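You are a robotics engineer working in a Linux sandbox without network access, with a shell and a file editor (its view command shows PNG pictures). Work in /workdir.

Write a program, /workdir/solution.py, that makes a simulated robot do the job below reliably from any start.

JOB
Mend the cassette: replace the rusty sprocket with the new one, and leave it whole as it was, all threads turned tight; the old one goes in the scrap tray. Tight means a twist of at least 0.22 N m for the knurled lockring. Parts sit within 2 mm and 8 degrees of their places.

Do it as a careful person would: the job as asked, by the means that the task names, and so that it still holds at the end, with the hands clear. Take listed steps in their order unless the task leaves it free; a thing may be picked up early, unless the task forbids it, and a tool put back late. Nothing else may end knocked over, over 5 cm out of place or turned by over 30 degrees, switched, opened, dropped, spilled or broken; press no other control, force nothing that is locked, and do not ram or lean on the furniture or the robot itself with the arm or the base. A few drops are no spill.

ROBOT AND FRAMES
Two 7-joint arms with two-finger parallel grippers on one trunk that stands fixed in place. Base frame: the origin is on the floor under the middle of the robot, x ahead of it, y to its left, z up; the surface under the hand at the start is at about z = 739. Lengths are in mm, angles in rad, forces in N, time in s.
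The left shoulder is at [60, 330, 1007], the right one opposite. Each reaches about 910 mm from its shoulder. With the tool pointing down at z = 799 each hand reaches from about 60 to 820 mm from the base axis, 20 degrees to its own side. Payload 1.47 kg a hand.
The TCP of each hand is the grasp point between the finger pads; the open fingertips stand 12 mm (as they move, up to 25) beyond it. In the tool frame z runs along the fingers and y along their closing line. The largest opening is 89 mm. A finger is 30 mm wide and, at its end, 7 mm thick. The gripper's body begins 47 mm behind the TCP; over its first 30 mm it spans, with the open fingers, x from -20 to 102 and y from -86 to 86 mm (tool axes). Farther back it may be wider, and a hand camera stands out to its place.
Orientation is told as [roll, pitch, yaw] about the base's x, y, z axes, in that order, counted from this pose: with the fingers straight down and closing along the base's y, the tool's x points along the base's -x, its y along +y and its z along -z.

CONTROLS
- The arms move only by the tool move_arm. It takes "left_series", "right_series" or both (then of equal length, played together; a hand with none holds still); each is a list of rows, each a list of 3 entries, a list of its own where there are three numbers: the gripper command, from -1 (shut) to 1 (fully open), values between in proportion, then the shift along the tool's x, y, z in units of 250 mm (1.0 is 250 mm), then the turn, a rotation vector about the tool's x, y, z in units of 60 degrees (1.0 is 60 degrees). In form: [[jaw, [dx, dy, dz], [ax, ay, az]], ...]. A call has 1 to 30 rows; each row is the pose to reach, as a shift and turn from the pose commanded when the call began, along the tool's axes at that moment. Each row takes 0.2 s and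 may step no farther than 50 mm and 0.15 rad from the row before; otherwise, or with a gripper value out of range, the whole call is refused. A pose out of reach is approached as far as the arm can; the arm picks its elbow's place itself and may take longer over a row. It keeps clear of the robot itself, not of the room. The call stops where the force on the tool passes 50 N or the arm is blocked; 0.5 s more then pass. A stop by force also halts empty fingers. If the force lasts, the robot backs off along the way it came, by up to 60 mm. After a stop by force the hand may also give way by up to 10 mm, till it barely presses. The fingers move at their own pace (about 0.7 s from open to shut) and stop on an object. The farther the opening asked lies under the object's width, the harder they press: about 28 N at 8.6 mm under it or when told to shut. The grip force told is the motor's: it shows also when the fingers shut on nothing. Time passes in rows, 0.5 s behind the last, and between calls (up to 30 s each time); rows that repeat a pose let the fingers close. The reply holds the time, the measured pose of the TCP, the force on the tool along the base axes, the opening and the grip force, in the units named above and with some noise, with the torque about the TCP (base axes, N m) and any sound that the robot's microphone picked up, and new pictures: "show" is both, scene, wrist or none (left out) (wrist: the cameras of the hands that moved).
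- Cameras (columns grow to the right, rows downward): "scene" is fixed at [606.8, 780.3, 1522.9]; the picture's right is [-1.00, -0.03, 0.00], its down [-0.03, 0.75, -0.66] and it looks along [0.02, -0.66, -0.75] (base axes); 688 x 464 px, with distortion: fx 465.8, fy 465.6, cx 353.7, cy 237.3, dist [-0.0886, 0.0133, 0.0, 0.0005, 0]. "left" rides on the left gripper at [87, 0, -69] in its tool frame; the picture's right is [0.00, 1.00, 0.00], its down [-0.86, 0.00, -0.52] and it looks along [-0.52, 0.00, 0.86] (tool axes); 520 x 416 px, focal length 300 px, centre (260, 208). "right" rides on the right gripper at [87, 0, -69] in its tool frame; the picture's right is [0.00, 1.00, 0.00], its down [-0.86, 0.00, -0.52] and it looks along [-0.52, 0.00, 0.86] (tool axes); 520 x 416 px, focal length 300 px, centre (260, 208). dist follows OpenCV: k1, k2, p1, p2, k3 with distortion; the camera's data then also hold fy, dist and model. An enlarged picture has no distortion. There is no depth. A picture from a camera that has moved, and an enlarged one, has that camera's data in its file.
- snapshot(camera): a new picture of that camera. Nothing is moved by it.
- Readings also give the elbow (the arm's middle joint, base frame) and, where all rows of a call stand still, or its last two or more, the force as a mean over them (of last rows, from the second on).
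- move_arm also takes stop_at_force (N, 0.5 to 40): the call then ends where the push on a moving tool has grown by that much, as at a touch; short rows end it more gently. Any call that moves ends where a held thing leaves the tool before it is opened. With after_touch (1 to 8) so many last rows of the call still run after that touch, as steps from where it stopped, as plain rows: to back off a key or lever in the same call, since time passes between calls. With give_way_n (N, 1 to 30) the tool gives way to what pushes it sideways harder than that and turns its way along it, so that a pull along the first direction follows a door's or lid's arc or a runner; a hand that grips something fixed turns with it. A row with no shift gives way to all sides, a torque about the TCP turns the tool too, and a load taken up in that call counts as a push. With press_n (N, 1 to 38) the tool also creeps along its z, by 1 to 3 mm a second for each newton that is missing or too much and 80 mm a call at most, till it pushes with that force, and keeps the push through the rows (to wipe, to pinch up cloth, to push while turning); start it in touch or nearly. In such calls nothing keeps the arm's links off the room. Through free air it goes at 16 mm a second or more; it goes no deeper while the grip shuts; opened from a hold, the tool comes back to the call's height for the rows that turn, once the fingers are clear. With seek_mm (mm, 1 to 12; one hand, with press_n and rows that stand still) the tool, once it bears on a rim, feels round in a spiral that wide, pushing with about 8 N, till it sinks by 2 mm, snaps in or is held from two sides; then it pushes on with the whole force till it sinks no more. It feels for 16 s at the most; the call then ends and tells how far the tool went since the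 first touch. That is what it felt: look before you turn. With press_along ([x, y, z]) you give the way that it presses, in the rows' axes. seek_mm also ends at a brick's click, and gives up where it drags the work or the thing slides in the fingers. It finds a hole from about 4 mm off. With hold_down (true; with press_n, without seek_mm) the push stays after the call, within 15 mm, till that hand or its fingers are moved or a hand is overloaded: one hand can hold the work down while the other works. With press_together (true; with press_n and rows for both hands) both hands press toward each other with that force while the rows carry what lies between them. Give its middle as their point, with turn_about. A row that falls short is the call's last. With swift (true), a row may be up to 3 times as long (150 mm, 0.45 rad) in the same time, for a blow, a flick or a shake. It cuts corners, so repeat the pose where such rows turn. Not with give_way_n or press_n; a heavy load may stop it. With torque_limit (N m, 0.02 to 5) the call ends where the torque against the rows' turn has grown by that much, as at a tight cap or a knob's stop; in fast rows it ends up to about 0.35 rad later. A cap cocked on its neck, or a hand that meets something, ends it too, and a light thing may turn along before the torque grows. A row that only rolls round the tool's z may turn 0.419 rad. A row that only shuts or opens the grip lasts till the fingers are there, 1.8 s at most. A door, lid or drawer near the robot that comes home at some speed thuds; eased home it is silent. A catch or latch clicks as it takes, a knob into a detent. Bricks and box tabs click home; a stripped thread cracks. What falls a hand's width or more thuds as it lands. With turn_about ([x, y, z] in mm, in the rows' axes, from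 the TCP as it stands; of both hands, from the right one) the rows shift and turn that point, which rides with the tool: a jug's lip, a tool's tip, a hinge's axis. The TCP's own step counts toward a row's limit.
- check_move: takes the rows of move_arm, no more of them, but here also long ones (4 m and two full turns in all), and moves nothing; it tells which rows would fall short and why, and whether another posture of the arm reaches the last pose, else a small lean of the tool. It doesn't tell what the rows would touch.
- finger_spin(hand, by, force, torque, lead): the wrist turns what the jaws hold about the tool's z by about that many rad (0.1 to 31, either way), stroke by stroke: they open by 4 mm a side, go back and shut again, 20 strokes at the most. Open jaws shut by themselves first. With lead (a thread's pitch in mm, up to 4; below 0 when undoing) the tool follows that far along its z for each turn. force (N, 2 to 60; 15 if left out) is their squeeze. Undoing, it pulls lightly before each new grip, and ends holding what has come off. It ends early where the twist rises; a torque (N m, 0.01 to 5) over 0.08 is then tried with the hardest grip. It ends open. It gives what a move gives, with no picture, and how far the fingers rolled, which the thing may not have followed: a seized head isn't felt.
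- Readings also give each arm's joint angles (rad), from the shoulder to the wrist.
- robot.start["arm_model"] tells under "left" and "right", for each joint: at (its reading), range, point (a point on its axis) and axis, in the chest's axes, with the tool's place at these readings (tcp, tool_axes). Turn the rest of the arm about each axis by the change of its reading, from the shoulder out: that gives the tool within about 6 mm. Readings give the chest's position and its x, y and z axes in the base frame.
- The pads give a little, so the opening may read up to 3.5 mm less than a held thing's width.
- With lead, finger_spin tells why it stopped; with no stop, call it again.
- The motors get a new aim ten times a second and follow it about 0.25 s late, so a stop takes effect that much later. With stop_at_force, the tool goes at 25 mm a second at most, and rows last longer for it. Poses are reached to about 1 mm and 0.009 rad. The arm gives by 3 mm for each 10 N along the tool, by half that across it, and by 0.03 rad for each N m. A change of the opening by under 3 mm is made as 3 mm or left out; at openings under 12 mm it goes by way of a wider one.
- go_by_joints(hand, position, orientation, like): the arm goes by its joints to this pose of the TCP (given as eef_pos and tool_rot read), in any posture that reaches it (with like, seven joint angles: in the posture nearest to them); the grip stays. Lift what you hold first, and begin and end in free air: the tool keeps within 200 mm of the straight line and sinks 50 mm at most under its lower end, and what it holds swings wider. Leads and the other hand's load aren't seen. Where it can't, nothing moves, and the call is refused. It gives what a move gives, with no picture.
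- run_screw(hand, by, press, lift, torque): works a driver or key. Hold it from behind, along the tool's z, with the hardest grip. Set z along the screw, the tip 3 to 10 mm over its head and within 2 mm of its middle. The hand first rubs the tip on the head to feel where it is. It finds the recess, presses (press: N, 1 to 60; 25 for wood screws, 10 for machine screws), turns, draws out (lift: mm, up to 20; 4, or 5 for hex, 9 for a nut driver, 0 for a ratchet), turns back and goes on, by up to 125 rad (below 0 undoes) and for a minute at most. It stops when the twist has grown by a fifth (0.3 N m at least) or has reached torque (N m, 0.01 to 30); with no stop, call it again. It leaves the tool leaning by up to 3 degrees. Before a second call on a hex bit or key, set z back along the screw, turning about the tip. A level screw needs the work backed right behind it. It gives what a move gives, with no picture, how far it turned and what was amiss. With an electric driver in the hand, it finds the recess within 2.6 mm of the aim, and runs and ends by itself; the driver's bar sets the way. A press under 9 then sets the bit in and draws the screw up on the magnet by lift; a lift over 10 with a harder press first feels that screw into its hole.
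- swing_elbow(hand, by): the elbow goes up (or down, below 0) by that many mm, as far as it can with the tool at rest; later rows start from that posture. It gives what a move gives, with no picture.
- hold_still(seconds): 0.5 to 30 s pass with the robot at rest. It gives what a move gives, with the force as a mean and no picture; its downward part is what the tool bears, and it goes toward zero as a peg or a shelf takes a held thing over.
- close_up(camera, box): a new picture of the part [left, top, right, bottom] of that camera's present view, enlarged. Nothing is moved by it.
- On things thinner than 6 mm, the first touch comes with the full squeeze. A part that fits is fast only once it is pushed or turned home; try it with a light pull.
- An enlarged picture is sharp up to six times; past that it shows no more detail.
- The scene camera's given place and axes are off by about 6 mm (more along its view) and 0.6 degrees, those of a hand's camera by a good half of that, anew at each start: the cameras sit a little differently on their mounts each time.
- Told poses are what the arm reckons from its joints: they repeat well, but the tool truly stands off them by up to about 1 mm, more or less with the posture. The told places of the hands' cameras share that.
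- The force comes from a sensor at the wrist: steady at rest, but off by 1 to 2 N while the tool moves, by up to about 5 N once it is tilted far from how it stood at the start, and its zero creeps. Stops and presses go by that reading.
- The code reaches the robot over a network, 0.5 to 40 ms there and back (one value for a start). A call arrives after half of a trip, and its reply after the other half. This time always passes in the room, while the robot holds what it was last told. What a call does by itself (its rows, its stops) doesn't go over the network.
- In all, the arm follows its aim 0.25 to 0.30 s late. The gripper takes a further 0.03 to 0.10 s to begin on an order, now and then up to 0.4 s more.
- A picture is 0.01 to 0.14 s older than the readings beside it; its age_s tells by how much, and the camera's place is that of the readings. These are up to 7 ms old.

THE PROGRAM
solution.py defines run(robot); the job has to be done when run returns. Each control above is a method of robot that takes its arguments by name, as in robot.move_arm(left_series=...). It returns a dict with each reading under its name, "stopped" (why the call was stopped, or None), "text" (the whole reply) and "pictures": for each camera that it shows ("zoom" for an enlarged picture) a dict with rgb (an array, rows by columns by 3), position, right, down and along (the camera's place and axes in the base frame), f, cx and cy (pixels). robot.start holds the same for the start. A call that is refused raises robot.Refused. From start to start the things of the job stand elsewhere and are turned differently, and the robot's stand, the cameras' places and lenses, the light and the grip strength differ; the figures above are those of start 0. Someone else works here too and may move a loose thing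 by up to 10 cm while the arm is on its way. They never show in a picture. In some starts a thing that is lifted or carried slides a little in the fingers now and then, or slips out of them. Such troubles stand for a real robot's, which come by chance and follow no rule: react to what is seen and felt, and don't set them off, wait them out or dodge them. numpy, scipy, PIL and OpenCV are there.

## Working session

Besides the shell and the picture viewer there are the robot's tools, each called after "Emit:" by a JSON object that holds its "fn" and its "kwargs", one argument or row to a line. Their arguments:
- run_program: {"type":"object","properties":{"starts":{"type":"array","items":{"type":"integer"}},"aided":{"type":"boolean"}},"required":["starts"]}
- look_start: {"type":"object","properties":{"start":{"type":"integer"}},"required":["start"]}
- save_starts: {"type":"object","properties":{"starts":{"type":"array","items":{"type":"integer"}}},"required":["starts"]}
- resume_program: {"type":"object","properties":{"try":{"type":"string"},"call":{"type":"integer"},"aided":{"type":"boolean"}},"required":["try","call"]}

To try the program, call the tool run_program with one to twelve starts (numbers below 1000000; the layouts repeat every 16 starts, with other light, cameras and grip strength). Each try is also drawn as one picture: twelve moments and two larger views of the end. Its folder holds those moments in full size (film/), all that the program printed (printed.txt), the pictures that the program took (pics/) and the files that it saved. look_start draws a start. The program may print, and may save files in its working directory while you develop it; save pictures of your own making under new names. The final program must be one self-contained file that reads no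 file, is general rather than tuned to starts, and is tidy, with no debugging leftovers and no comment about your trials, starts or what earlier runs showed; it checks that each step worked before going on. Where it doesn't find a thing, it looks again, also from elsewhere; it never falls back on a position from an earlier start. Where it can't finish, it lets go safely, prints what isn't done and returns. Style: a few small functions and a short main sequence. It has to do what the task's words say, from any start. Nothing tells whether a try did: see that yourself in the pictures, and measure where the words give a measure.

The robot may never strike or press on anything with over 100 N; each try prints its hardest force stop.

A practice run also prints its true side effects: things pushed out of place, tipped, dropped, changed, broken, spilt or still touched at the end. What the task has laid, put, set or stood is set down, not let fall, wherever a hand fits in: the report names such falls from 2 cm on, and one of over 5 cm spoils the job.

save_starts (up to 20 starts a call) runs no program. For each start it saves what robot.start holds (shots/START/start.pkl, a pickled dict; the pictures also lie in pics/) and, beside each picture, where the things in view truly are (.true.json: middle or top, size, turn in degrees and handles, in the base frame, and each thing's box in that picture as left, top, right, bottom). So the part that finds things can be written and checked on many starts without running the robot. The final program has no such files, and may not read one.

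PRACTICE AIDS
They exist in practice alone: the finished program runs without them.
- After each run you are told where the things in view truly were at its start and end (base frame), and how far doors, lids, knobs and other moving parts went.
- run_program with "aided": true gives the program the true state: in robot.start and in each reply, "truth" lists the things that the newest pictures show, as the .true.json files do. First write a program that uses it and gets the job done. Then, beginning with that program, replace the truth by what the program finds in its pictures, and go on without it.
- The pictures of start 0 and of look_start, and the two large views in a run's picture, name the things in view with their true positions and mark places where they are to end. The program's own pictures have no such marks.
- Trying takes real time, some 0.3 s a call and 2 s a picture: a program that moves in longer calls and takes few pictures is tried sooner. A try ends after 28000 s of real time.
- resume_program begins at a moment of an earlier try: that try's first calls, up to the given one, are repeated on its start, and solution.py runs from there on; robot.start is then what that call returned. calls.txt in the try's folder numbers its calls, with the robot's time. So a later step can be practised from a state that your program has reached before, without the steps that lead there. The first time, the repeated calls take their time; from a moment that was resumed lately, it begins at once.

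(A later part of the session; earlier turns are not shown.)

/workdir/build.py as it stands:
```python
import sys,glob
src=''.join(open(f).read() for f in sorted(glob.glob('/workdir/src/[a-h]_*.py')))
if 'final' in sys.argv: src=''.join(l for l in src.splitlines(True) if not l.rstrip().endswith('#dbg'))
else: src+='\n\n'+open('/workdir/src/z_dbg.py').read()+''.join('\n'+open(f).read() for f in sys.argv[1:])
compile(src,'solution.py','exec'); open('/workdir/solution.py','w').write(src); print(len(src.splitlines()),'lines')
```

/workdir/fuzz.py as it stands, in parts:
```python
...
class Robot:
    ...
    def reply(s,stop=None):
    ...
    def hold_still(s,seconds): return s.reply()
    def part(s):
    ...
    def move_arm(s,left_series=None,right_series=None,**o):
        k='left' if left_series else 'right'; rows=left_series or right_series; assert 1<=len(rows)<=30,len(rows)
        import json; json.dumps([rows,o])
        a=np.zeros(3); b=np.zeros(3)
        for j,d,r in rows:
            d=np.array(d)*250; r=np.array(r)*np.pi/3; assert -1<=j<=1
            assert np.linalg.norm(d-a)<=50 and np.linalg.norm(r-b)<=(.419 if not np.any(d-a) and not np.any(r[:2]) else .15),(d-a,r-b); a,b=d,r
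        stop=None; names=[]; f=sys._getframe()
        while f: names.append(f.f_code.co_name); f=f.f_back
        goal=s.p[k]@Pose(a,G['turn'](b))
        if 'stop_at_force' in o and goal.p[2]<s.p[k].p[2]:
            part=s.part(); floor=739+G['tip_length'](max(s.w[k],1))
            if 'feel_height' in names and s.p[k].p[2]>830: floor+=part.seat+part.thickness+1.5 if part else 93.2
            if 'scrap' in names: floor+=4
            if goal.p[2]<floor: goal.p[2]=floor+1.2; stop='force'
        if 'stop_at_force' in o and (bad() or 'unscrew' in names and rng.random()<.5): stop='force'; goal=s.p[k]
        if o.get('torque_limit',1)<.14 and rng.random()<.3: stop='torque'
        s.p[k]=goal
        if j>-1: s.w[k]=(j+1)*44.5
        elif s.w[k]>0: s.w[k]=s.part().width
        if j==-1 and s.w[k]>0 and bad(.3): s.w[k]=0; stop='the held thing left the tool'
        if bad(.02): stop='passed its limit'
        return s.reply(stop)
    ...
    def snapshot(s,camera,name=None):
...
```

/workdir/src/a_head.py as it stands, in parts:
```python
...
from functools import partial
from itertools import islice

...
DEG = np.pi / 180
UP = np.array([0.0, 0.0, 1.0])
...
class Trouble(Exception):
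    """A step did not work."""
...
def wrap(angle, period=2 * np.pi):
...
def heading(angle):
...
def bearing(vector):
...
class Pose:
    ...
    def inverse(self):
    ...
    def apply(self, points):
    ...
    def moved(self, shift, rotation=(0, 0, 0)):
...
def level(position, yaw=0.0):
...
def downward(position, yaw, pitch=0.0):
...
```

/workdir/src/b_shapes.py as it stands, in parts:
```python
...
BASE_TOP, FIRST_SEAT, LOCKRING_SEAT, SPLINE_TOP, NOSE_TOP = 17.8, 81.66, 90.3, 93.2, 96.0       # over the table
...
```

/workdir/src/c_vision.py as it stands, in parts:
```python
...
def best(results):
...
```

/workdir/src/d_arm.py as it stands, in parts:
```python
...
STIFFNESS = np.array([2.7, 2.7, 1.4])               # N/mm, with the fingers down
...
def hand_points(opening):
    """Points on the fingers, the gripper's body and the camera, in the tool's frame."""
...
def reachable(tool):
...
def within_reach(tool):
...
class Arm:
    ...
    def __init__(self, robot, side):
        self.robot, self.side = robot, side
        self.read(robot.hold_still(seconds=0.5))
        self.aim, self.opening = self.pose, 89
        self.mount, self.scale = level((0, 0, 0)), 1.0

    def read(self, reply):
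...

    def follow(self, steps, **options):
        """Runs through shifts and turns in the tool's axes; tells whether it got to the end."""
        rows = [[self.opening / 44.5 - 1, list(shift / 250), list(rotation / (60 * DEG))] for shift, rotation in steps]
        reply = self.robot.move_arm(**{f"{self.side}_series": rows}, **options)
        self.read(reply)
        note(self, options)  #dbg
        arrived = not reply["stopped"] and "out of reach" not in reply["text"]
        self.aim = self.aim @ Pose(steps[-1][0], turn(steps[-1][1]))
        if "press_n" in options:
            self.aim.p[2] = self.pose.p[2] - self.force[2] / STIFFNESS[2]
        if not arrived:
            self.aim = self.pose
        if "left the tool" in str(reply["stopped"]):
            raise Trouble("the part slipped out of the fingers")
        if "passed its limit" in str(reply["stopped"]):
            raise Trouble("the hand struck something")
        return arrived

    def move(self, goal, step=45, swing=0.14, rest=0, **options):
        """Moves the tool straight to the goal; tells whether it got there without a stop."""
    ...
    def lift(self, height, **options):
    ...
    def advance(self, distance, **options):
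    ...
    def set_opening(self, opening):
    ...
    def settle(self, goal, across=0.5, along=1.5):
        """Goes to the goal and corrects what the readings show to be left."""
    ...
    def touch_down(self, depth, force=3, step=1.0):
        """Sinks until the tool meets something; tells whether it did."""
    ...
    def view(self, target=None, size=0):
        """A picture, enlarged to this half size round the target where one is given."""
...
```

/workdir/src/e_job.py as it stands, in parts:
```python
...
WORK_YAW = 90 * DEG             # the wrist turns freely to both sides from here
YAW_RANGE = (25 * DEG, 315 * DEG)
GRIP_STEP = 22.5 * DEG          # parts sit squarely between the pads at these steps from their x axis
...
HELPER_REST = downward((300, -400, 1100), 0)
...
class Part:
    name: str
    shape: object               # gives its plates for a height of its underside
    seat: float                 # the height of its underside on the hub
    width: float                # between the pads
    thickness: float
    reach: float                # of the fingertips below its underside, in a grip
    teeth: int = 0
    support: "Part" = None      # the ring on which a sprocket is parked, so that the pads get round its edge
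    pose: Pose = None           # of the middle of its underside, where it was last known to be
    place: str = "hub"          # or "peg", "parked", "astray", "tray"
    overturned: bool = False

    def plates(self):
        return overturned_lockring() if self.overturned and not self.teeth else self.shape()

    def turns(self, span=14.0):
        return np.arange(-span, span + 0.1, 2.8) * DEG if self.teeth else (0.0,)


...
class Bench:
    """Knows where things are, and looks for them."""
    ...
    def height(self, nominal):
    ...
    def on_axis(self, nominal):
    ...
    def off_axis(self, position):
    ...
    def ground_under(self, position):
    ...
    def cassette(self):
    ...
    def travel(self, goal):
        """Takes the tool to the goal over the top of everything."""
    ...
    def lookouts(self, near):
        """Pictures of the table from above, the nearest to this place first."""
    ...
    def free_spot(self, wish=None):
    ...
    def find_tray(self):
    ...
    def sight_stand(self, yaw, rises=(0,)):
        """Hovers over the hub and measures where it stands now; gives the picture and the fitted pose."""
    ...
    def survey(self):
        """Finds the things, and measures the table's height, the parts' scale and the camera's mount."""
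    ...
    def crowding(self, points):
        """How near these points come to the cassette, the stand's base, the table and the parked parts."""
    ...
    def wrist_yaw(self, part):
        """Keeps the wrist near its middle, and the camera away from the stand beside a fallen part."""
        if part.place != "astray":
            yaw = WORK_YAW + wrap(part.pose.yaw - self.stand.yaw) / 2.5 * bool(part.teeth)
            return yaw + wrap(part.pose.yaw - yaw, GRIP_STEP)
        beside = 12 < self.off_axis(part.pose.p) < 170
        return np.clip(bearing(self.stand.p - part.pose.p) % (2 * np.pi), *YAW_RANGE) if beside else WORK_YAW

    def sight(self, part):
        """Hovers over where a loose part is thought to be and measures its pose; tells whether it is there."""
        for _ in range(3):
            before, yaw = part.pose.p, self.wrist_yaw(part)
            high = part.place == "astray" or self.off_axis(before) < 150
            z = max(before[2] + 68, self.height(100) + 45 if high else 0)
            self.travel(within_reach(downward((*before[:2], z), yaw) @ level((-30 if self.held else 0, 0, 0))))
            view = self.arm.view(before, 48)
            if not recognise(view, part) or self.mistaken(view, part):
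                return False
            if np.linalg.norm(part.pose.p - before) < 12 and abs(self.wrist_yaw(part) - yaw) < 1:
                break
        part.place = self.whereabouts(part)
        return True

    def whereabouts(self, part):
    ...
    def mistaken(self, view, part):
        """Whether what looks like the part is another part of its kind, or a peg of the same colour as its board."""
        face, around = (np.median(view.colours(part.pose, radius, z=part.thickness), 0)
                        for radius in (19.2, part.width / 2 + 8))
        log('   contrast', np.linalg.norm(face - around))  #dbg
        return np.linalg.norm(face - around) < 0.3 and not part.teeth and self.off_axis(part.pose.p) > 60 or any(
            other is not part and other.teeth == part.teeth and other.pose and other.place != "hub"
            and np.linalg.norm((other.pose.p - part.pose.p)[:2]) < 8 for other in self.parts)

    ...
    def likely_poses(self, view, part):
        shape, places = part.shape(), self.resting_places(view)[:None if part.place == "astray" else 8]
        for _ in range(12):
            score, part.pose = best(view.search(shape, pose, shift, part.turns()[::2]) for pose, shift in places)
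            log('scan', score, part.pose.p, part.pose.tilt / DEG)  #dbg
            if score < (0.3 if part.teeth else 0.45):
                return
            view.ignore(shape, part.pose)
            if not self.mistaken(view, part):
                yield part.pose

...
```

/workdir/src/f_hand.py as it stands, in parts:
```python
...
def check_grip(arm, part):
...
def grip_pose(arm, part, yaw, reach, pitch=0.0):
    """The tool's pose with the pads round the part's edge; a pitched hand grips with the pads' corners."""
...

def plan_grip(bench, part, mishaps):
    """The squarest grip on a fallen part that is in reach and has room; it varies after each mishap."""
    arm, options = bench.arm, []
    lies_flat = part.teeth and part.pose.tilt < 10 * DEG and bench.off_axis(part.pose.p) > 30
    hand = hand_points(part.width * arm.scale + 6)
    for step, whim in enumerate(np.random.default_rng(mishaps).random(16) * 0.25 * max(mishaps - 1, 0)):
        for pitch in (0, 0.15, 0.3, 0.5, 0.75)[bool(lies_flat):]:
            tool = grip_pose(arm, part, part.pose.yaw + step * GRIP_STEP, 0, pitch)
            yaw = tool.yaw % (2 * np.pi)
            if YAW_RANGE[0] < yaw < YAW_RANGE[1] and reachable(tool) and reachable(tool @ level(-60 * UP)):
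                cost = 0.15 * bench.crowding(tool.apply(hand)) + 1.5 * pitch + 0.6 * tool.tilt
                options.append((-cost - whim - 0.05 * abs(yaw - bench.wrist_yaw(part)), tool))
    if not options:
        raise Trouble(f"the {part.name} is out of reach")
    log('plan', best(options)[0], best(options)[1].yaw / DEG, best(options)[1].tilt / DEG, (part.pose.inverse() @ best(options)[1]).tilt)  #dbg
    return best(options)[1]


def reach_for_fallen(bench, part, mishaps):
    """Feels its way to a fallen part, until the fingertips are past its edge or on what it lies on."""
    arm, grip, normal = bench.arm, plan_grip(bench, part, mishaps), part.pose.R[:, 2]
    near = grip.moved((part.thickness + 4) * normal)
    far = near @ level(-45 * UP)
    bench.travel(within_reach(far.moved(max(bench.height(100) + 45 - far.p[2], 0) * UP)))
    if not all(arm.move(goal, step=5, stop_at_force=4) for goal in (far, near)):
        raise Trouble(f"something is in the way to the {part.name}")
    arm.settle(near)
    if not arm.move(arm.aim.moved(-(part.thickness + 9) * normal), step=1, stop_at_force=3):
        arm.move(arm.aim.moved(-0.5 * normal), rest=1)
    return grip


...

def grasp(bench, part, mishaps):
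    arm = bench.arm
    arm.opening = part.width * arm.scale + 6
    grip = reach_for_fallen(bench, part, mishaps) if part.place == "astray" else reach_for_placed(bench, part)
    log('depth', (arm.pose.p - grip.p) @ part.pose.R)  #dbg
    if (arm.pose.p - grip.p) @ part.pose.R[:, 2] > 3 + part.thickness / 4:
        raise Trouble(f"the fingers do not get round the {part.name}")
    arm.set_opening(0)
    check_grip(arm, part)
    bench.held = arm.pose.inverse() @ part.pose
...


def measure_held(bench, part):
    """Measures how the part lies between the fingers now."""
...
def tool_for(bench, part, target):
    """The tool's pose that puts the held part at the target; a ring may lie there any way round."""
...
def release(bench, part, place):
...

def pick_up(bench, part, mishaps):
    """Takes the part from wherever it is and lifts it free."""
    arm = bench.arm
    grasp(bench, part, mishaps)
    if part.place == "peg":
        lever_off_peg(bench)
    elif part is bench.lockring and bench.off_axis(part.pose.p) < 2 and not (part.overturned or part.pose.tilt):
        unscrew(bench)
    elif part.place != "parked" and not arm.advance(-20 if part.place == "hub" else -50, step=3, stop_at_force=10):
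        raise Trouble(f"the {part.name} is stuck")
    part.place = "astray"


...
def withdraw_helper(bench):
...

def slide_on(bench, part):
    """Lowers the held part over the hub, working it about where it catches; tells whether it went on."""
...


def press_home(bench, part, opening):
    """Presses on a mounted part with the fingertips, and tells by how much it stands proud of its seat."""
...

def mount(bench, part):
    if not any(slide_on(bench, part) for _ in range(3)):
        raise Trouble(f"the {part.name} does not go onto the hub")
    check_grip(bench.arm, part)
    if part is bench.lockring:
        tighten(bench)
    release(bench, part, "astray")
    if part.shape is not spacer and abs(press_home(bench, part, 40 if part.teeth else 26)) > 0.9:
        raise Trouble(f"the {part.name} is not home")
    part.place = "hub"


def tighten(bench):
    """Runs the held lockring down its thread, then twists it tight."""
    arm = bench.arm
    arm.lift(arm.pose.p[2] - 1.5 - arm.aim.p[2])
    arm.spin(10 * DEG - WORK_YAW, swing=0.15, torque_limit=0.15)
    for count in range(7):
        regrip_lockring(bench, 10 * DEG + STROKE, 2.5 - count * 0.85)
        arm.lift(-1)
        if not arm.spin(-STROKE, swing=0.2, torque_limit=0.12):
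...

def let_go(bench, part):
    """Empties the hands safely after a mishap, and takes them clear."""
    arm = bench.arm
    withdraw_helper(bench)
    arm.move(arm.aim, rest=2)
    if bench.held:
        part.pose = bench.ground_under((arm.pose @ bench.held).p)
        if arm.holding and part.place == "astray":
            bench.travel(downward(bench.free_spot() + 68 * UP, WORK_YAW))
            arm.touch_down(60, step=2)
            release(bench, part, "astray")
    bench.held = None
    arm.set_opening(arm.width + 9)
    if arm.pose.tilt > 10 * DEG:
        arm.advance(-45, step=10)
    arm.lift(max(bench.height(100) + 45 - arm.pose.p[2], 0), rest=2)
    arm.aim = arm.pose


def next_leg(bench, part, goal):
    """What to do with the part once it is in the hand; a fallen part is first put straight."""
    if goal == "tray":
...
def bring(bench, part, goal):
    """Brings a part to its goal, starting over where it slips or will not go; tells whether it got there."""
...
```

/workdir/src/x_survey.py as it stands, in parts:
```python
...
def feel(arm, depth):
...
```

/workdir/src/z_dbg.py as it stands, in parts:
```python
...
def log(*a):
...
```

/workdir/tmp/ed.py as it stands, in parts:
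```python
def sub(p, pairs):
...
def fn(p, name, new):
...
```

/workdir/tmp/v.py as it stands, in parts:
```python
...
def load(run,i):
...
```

View /workdir/tmp/a.png

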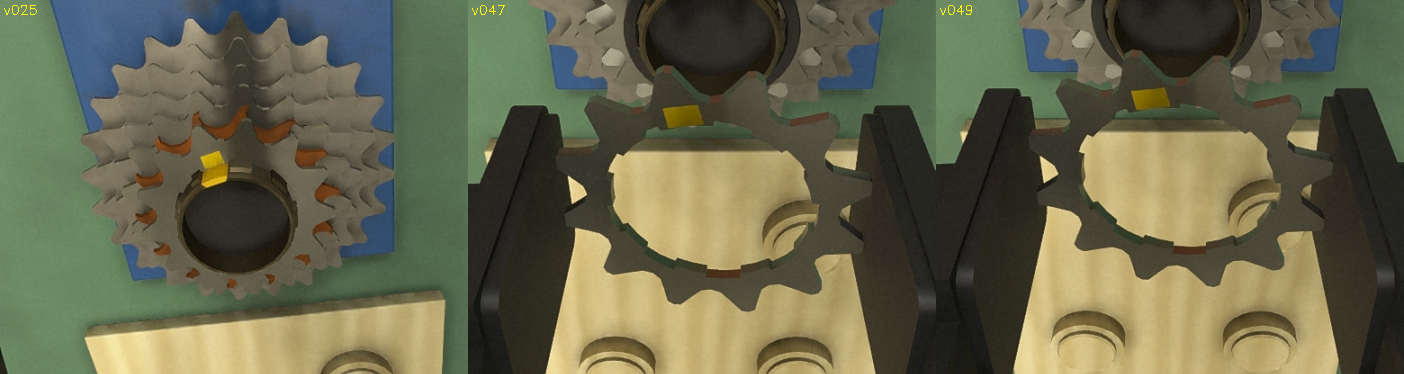

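```bash
cd /workdir && python3 - <<'E'
exec(open('tmp/ed.py').read())
sub('e_job.py',[
("""    overturned: bool = False
""","""    overturned: bool = False
    tried: tuple = ()           # the wrist's yaws in grips that failed
"""),
("""            yaw = WORK_YAW + wrap(part.pose.yaw - self.stand.yaw) / 2.5 * bool(part.teeth)
""","""            twist = wrap(part.pose.yaw - self.stand.yaw) * bool(part.teeth)
            yaw = max(WORK_YAW + twist / 2.5, 35 * DEG + max(twist, 0))
"""),
("""        part.place = self.whereabouts(part)
        return True
""","""        return True
"""),
("return np.linalg.norm(face - around) < 0.3 and","return np.linalg.norm(face - around) < 0.13 and"),
("""[:None if part.place == "astray" else 8]""","""[:8 if part.place == "peg" else None]"""),
])
fn('e_job.py','whereabouts','')
fn('e_job.py','find','''
    def scan(self, part):
        return any(self.sight(part) for view in self.lookouts((part.pose or self.stand).p)
                   for _ in islice(self.likely_poses(view, part), 2))

    def whereabouts(self, part, last):
        position, flat = part.pose.p, part.pose.tilt < 5 * DEG
        if part is self.rusty and np.linalg.norm((position - self.tray.p) * (1, 1, 2)) < 60:
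            return "tray"
        if part is self.new and flat and self.off_axis(position) > 130 and position[2] > self.height(11):
            return "peg"
        if part.place == "parked" and flat and not part.overturned and np.linalg.norm(position - last.p) < 8:
            return "parked"
        return "astray"

    def find(self, part):
        """Looks for a part where it was last, then all over the table."""
        last = part.pose
        if part.place == "hub":
            self.sight_stand(WORK_YAW)
            part.pose = self.on_axis(part.seat)
        elif last and self.sight(part) or self.scan(part):
            part.place = self.whereabouts(part, last)
        else:
            part.pose, part.place = last, "astray"
            raise Trouble(f"the {part.name} is nowhere to be seen")
''')
fn('f_hand.py','plan_grip','''
def plan_grip(bench, part):
    """The squarest grip on a fallen part that is in reach, has room and is unlike those that failed."""
    arm, options = bench.arm, []
    lies_flat = part.teeth and part.pose.tilt < 10 * DEG and bench.off_axis(part.pose.p) > 30
    hand = hand_points(part.width * arm.scale + 6)
    for step, pitch in product(range(16), (0, 0.15, 0.3, 0.5, 0.75)[bool(lies_flat):]):
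        tool = grip_pose(arm, part, part.pose.yaw + step * GRIP_STEP, 0, pitch)
        yaw = tool.yaw % (2 * np.pi)
        if YAW_RANGE[0] < yaw < YAW_RANGE[1] and reachable(tool) and reachable(tool @ level(-60 * UP)):
            cost = (0.15 * bench.crowding(tool.apply(hand)) + 1.5 * pitch + 0.6 * tool.tilt
                    + 0.5 * sum(np.cos(yaw - tried) ** 4 for tried in part.tried)
                    + 0.05 * abs(yaw - bench.wrist_yaw(part)))
            options.append((-cost, tool))
    if not options:
        raise Trouble(f"the {part.name} is out of reach")
    log('plan', best(options)[0], best(options)[1].yaw / DEG, best(options)[1].tilt / DEG, (part.pose.inverse() @ best(options)[1]).tilt)  #dbg
    return best(options)[1]
''')
sub('a_head.py',[("from itertools import islice","from itertools import islice, product")])
sub('f_hand.py',[
("def reach_for_fallen(bench, part, mishaps):","def reach_for_fallen(bench, part):"),
("""plan_grip(bench, part, mishaps), part.pose.R[:, 2]
""","""plan_grip(bench, part), part.pose.R[:, 2]
    part.tried += (grip.yaw,)
"""),
("def grasp(bench, part, mishaps):","def grasp(bench, part):"),
("reach_for_fallen(bench, part, mishaps) if","reach_for_fallen(bench, part) if"),
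("def pick_up(bench, part, mishaps):","def pick_up(bench, part):"),
("    grasp(bench, part, mishaps)\n","    grasp(bench, part)\n"),
("and not (part.overturned or part.pose.tilt):","and part.pose.tilt < 0.1 and not part.overturned:"),
("""is stuck")
    part.place = "astray"
""","""is stuck")
    part.place, part.tried = "astray", ()
"""),
("                pick_up(bench, part, mishaps)","                pick_up(bench, part)"),
("""                let_go(bench, part)
            overturned,""","""                let_go(bench, part)
            if part.support and part.support.place == "astray" and not bring(bench, part.support, "parked"):
                break
            overturned,"""),
])
fn('f_hand.py','park','''
def set_down(bench, part, spot, margin, place):
    """Lowers the held part level onto the spot without pressing it there; the last stretch goes by feel."""
    arm = bench.arm
    arm.settle(level(spot + margin * UP, (arm.pose @ bench.held).yaw) @ bench.held.inverse(), 1.0)
    arm.touch_down(margin - 1.2, step=1.5)
    check_grip(arm, part)
    release(bench, part, place)


def park(bench, part, spot):
    """Sets a ring on this spot of the mat, or a sprocket on its ring."""
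    if part.support:
        bench.find(part.support)
        if part.support.place != "parked":
            raise Trouble(f"the {part.support.name} is not where it was parked")
        spot = part.support.pose.p + part.support.thickness * bench.arm.scale * UP
    bench.travel(downward(spot + 68 * UP, WORK_YAW))
    measure_held(bench, part)
    set_down(bench, part, spot, 6, "parked")
''')
fn('f_hand.py','slide_on','''
def engaged_height(part):
    """How far down a part has to be for the hub to guide it."""
    return part.seat + 4.4 if part.shape is lockring else max(part.seat + 0.9, SPLINE_TOP - 3.5)


def fit_to_mount(bench, part):
    """Whether the held part gets that far down before the fingertips meet the sprocket below it."""
    overhang = -bench.held.inverse().apply(hand_points(bench.arm.width))[:, 2].min() / bench.arm.scale
    below = max(plate.top for plate in bench.cassette() if plate.outer.max() > 22)
    log('overhang', overhang, engaged_height(part) - below)  #dbg
    return bench.held.tilt < 8 * DEG and overhang < engaged_height(part) - below + 0.7


def slide_on(bench, part):
    """Lowers the held part over the hub, working it about where it catches; tells whether it went on."""
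    arm, engaged = bench.arm, bench.height(engaged_height(part))
    arm.settle(tool_for(bench, part, bench.on_axis(NOSE_TOP + 2.5)), 0.4, 1.0)
    unloaded = arm.force
    arm.touch_down((NOSE_TOP - part.seat) * arm.scale + 7, force=4, step=1.2)
    for radius in (0.6, 1.0, 1.4, 1.8):
        log('gap', part.name, radius, (arm.pose @ bench.held).p - bench.on_axis(part.seat).p, wrap((arm.pose @ bench.held).yaw - bench.stand.yaw) / DEG, arm.force - unloaded)  #dbg
        if (arm.pose @ bench.held).p[2] < engaged - (0.6 if radius < 1 else 0):
            return True
        relief = (arm.force - unloaded) / STIFFNESS * (1, 1, 0) @ arm.aim.R
        swell = np.r_[radius * np.sin(np.linspace(0, 3, 16)) ** 0.5, 0, 0, 0]
        arm.follow([(relief + size * heading(0.9 * row), 2.2 * DEG * size * np.sin(1.4 * row) * UP)
                    for row, size in enumerate(swell)], press_n=5)
    return (arm.pose @ bench.held).p[2] < engaged
''')
fn('f_hand.py','mount','''
def mount(bench, part):
    """Puts the held part on the hub; one that has slid in the fingers is parked for a new grip instead."""
    for _ in range(3):
        bench.sight_stand(tool_for(bench, part, bench.stand).yaw)
        measure_held(bench, part)
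        if not fit_to_mount(bench, part):
            return next_leg(bench, part, "parked")(bench, part)
        if slide_on(bench, part):
            break
    else:
        raise Trouble(f"the {part.name} does not go onto the hub")
    check_grip(bench.arm, part)
    if part is bench.lockring:
        tighten(bench)
    release(bench, part, "astray")
    if part.shape is not spacer and abs(press_home(bench, part, 40 if part.teeth else 26)) > 0.9:
        raise Trouble(f"the {part.name} is not home")
    part.place = "hub"
''')
fn('f_hand.py','let_go','''
def let_go(bench, part):
    """Empties the hands safely after a mishap, and takes them clear."""
    arm = bench.arm
    arm.pause(1.5)
    withdraw_helper(bench)
    if bench.held:
        part.pose = bench.ground_under((arm.pose @ bench.held).p)
        if arm.holding and part.place == "astray":
            spot = bench.free_spot()
            bench.travel(downward(spot + 68 * UP, WORK_YAW))
            part.pose = level(spot)
            with suppress(Trouble):
                set_down(bench, part, spot, 35, "astray")
    bench.held = None
    arm.set_opening(arm.width + 9)
    if arm.pose.tilt > 10 * DEG:
        arm.advance(-45, step=10)
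    arm.lift(max(bench.height(100) + 45 - arm.pose.p[2], 0), rest=2)
    arm.aim = arm.pose
''')
sub('d_arm.py',[("""        self.read(robot.hold_still(seconds=0.5))
""","""        self.pause(0.5)
"""),("""    def follow(self""","""    def pause(self, seconds):
        self.read(self.robot.hold_still(seconds=seconds))

    def follow(self""")])
E
python3 build.py && python3 fuzz.py 16 2>&1 | tail -5 | cut -c1-200
python3 - <<'E'
import pickle
for s in range(16):
    d=pickle.load(open(f'/workdir/shots/{s}/start.pkl','rb')); print(s,d['left_eef_pos'][:2],end='; ')
E
python3 -c "
import json;print(json.load(open('/workdir/shots/1/pics/000_scene.true.json')))" | cut -c1-600
```

```text
1216 lines
  self.read(self.robot.hold_still(seconds=seconds))
14 Not done; out of place: rusty sprocket, new sprocket, 13 tooth sprocket, upper spacer, 12 
1 Not done; out of place: rusty sprocket, new sprocket.
1 The cassette is mended and tight.
not run: [(405, 'self.aim.p[2] = self.pose.p[2] - self.fo'), (433, 'except self.robot.Refused as refusal:'), (434, 'print("No change of posture:", refusal)'), (462, 'self.move(self.aim.moved(gain * np
0 [386.0, 256.1]; 1 [460.8, 185.4]; 2 [374.5, 271.8]; 3 [447.9, 671.0]; 4 [434.7, 310.5]; 5 [412.6, 209.1]; 6 [376.9, 268.6]; 7 [372.0, 122.4]; 8 [397.6, 237.1]; 9 [439.7, 414.2]; 10 [450.7, 286.6]; 11 [357.6, 159.1]; 12 [470.0, 253.0]; 13 [358.1, 159.3]; 14 [472.6, 248.6]; 15 [513.0, 404.0]; {'time_s': 0.0, 'things': [{'name': 'riveted sprocket cluster', 'centre': [694.0, 75.0, 798.0], 'size': [97.0, 97.0, 15.0], 'yaw': -99.0, 'tilt': 0, 'foot_top_z': [791.0, 805.0], 'box': [340, 265, 399, 287]}, {'name': 'sixteen tooth sprocket', 'centre': [694.0, 75.0, 806.0], 'size': [66.0, 66.0, 2.0], 'yaw': -99.0, 'tilt': 0, 'foot_top_z': [805.0, 807.0], 'box':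 [349, 260, 389, 274]}, {'name': 'new sprocket', 'centre': [709.0, 406.0, 748.0], 'size': [58.0, 58.0, 2.0], 'yaw': -49.0, 'tilt': 0, 'foot_top_z': [747.0, 749.0], 'box': [292, 234, 318, 243]}, {'name': 'thirteen tooth sprocket', 'centr
```

```bash
cd /workdir && python3 - <<'E'
s=open('fuzz.py').read()
s=s.replace("            if 'scrap' in names: floor+=4\n","            if 'scrap' in names: floor+=4\n            if 'grasp' in names and not part.teeth: floor+=part.pose.p[2]-739-.7\n")
open('fuzz.py','w').write(s)
E
python3 fuzz.py 16 2>&1 | tail -4 | cut -c1-200
cat > tmp/x3.py <<'E'
TRUE = {'lockring': 'lockring', '12': 'twelve', '13': 'thirteen', 'upper': 'spacer', 'lower': 'spacer', 'rusty': 'rusty', 'new': 'new spr'}
def truth(robot, part, cams=('left', 'scene')):
    for cam in cams:
        t = robot.snapshot(camera=cam)['truth']
        t = t if isinstance(t, list) else [x for v in t.values() for x in (v['things'] if isinstance(v, dict) else v)]
        t = [(x['name'], x['centre'], x['yaw'], x['tilt']) for x in t if TRUE[part.name.split()[0]] in x['name']]
        if t: break
    return t
def drop(bench, part, rng):
    arm = bench.arm
    distance = 0 if rng.random() < 0.3 else rng.uniform(5, 100)
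    way = heading(bearing(bench.stand.p) + np.pi + rng.uniform(-.6, .6) if part is not bench.rusty else -np.pi / 2 + rng.uniform(-.3, .2))
    bench.travel(within_reach(downward(bench.on_axis(NOSE_TOP).p + (65 if distance == 0 else 50) * UP, WORK_YAW)))
    if distance == 0:
        arm.set_opening(arm.width + 14)
    else:
        rows = [[(-1 if i < 2 else 1), list(way @ arm.aim.R * distance / 3 * (i + 1) / 250), [0, 0, 0]] for i in range(5)]
        arm.read(bench.arm.robot.move_arm(left_series=rows)); arm.aim = arm.pose; arm.opening = 89
    log('DROP', part.name, distance)
class Over(BaseException): pass
def drops(robot, bench, rng):
    global pick_up, save_state
    real, dropped, state, since = pick_up, set(), save_state, [0]
    def pick_up(bench, part):
        real(bench, part)
        if part not in dropped and (part.teeth or rng.random() < 0.6):
            dropped.add(part); drop(bench, part, rng); since[0] = bench.arm.reply['time']; raise Trouble('dropped')
        dropped.add(part)
    def save_state(bench, part, goal):
        state(bench, part, goal)
        if part.place == 'astray':
            t = truth(robot, part, ['scene']) or truth(robot, part, ['left'])
            log('TRUTH', [(k[1:], bench.stand.inverse().apply(np.array(k[1])).round()) for k in t])
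            if bench.arm.reply['time'] > since[0] + 220 > 220 or bench.arm.reply['time'] > 750: raise Over
        elif bench.arm.reply['time'] > 600: raise Over
    for part in bench.above[::-1]: bring(bench, part, 'parked')
    bench.find_tray(); bring(bench, bench.rusty, 'tray')
def wedges(robot, bench, rng, pairs):
    arm = bench.arm
    for part in bench.above[::-1][:2 * pairs]: bring(bench, part, 'parked')
    ring = part.support; mode = 'first'; off = 0
    while arm.reply['time'] < 700:
        arm.opening = 89; bench.sight(part); grasp(bench, part); arm.lift(40, rest=2)
        for k in range(6):
            t = min(truth(robot, ring, ['left']) or [(0, (0, 0, 0))], key=lambda k: np.linalg.norm(k[1][:2] - arm.pose.p[:2]))
            stuck = t[1][2] > bench.height(20)
            log('WEDGE' if stuck else 'free', mode, off, arm.force[2])
            if stuck:
                arm.view(arm.pose.p - 20 * UP, 40)
                for name in ('shake', 'tap', 'lever+', 'lever-', 'rub'):
                    if name == 'shake': arm.follow([(z * UP, 0 * UP) for z in (-100, 0, -100, 0)], swift=True)
                    else:
                        top = arm.aim; arm.lift(-32); arm.touch_down(14, step=2)
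                        if 'lever' in name:
                            side = 1 if '+' in name else -1; sh = level(bench.held.p + (0, 19 * side, 0))
                            arm.move(arm.aim @ sh.moved(0, (11 * DEG * side, 0, 0)) @ sh.inverse(), swing=0.02, press_n=6)
                        if name == 'rub': arm.move(arm.aim.moved((8, 0, 0), 0.5 * UP), step=1, press_n=6)
                        arm.lift(20); arm.move(top, rest=2)
                    t = min(truth(robot, ring, ['left']), key=lambda k: np.linalg.norm(k[1][:2] - arm.pose.p[:2]))
                    log('  REMEDY', name, t[1][2] - bench.height(0), arm.force[2])
                    if t[1][2] < bench.height(20): break
                else: return
            if k in (0, 3) or stuck: bench.sight(ring)
            off = rng.choice([0, 0, 4]); mode = rng.choice(['3', '3', '12']) if k < 5 else rng.choice(['drop', '3r'])
            spot = ring.pose.p + ring.thickness * arm.scale * UP + off * heading(rng.uniform(0, 7)) + rng.normal(0, .4, 3) * (1, 1, 0)
            tool = downward(spot, WORK_YAW + rng.uniform(-.3, .3)) @ level(-bench.held.p)
            arm.move(tool.moved(4 * UP), rest=1)
            if mode == 'drop': arm.touch_down(2.8)
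            else: arm.touch_down(20, force=int(mode.strip('r')), step=1 if mode != '12' else 2.5)
            if k < 5: arm.lift(40, rest=2)
        release(bench, part, 'parked')
def run(robot):
    x = robot.start['left_eef_pos'][0]; rng = np.random.default_rng(int(x * 10) + 1)
    bench = Bench(robot)
    bench.helper.move(HELPER_REST); bench.survey()
    try:
        if abs(x - 386) < 1 or abs(x - 470) < 1 or abs(x - 439.7) < 1: wedges(robot, bench, rng, 1)
        elif abs(x - 513) < 1: wedges(robot, bench, rng, 2)
        else: drops(robot, bench, rng)
    except (Over, Trouble) as e: print('over', e)
E
python3 build.py tmp/x3.py
```

```text
12 Not done; out of place: rusty sprocket, new sprocket, 13 tooth sprocket, upper spacer, 12 
2 Not done; out of place: new sprocket, lower spacer, 13 tooth sprocket, upper spacer, 12 to
2 Not done; out of place: rusty sprocket, new sprocket.
not run: [(405, 'self.aim.p[2] = self.pose.p[2] - self.fo'), (433, 'except self.robot.Refused as refusal:'), (434, 'print("No change of posture:", refusal)'), (462, 'self.move(self.aim.moved(gain * np
1297 lines
```

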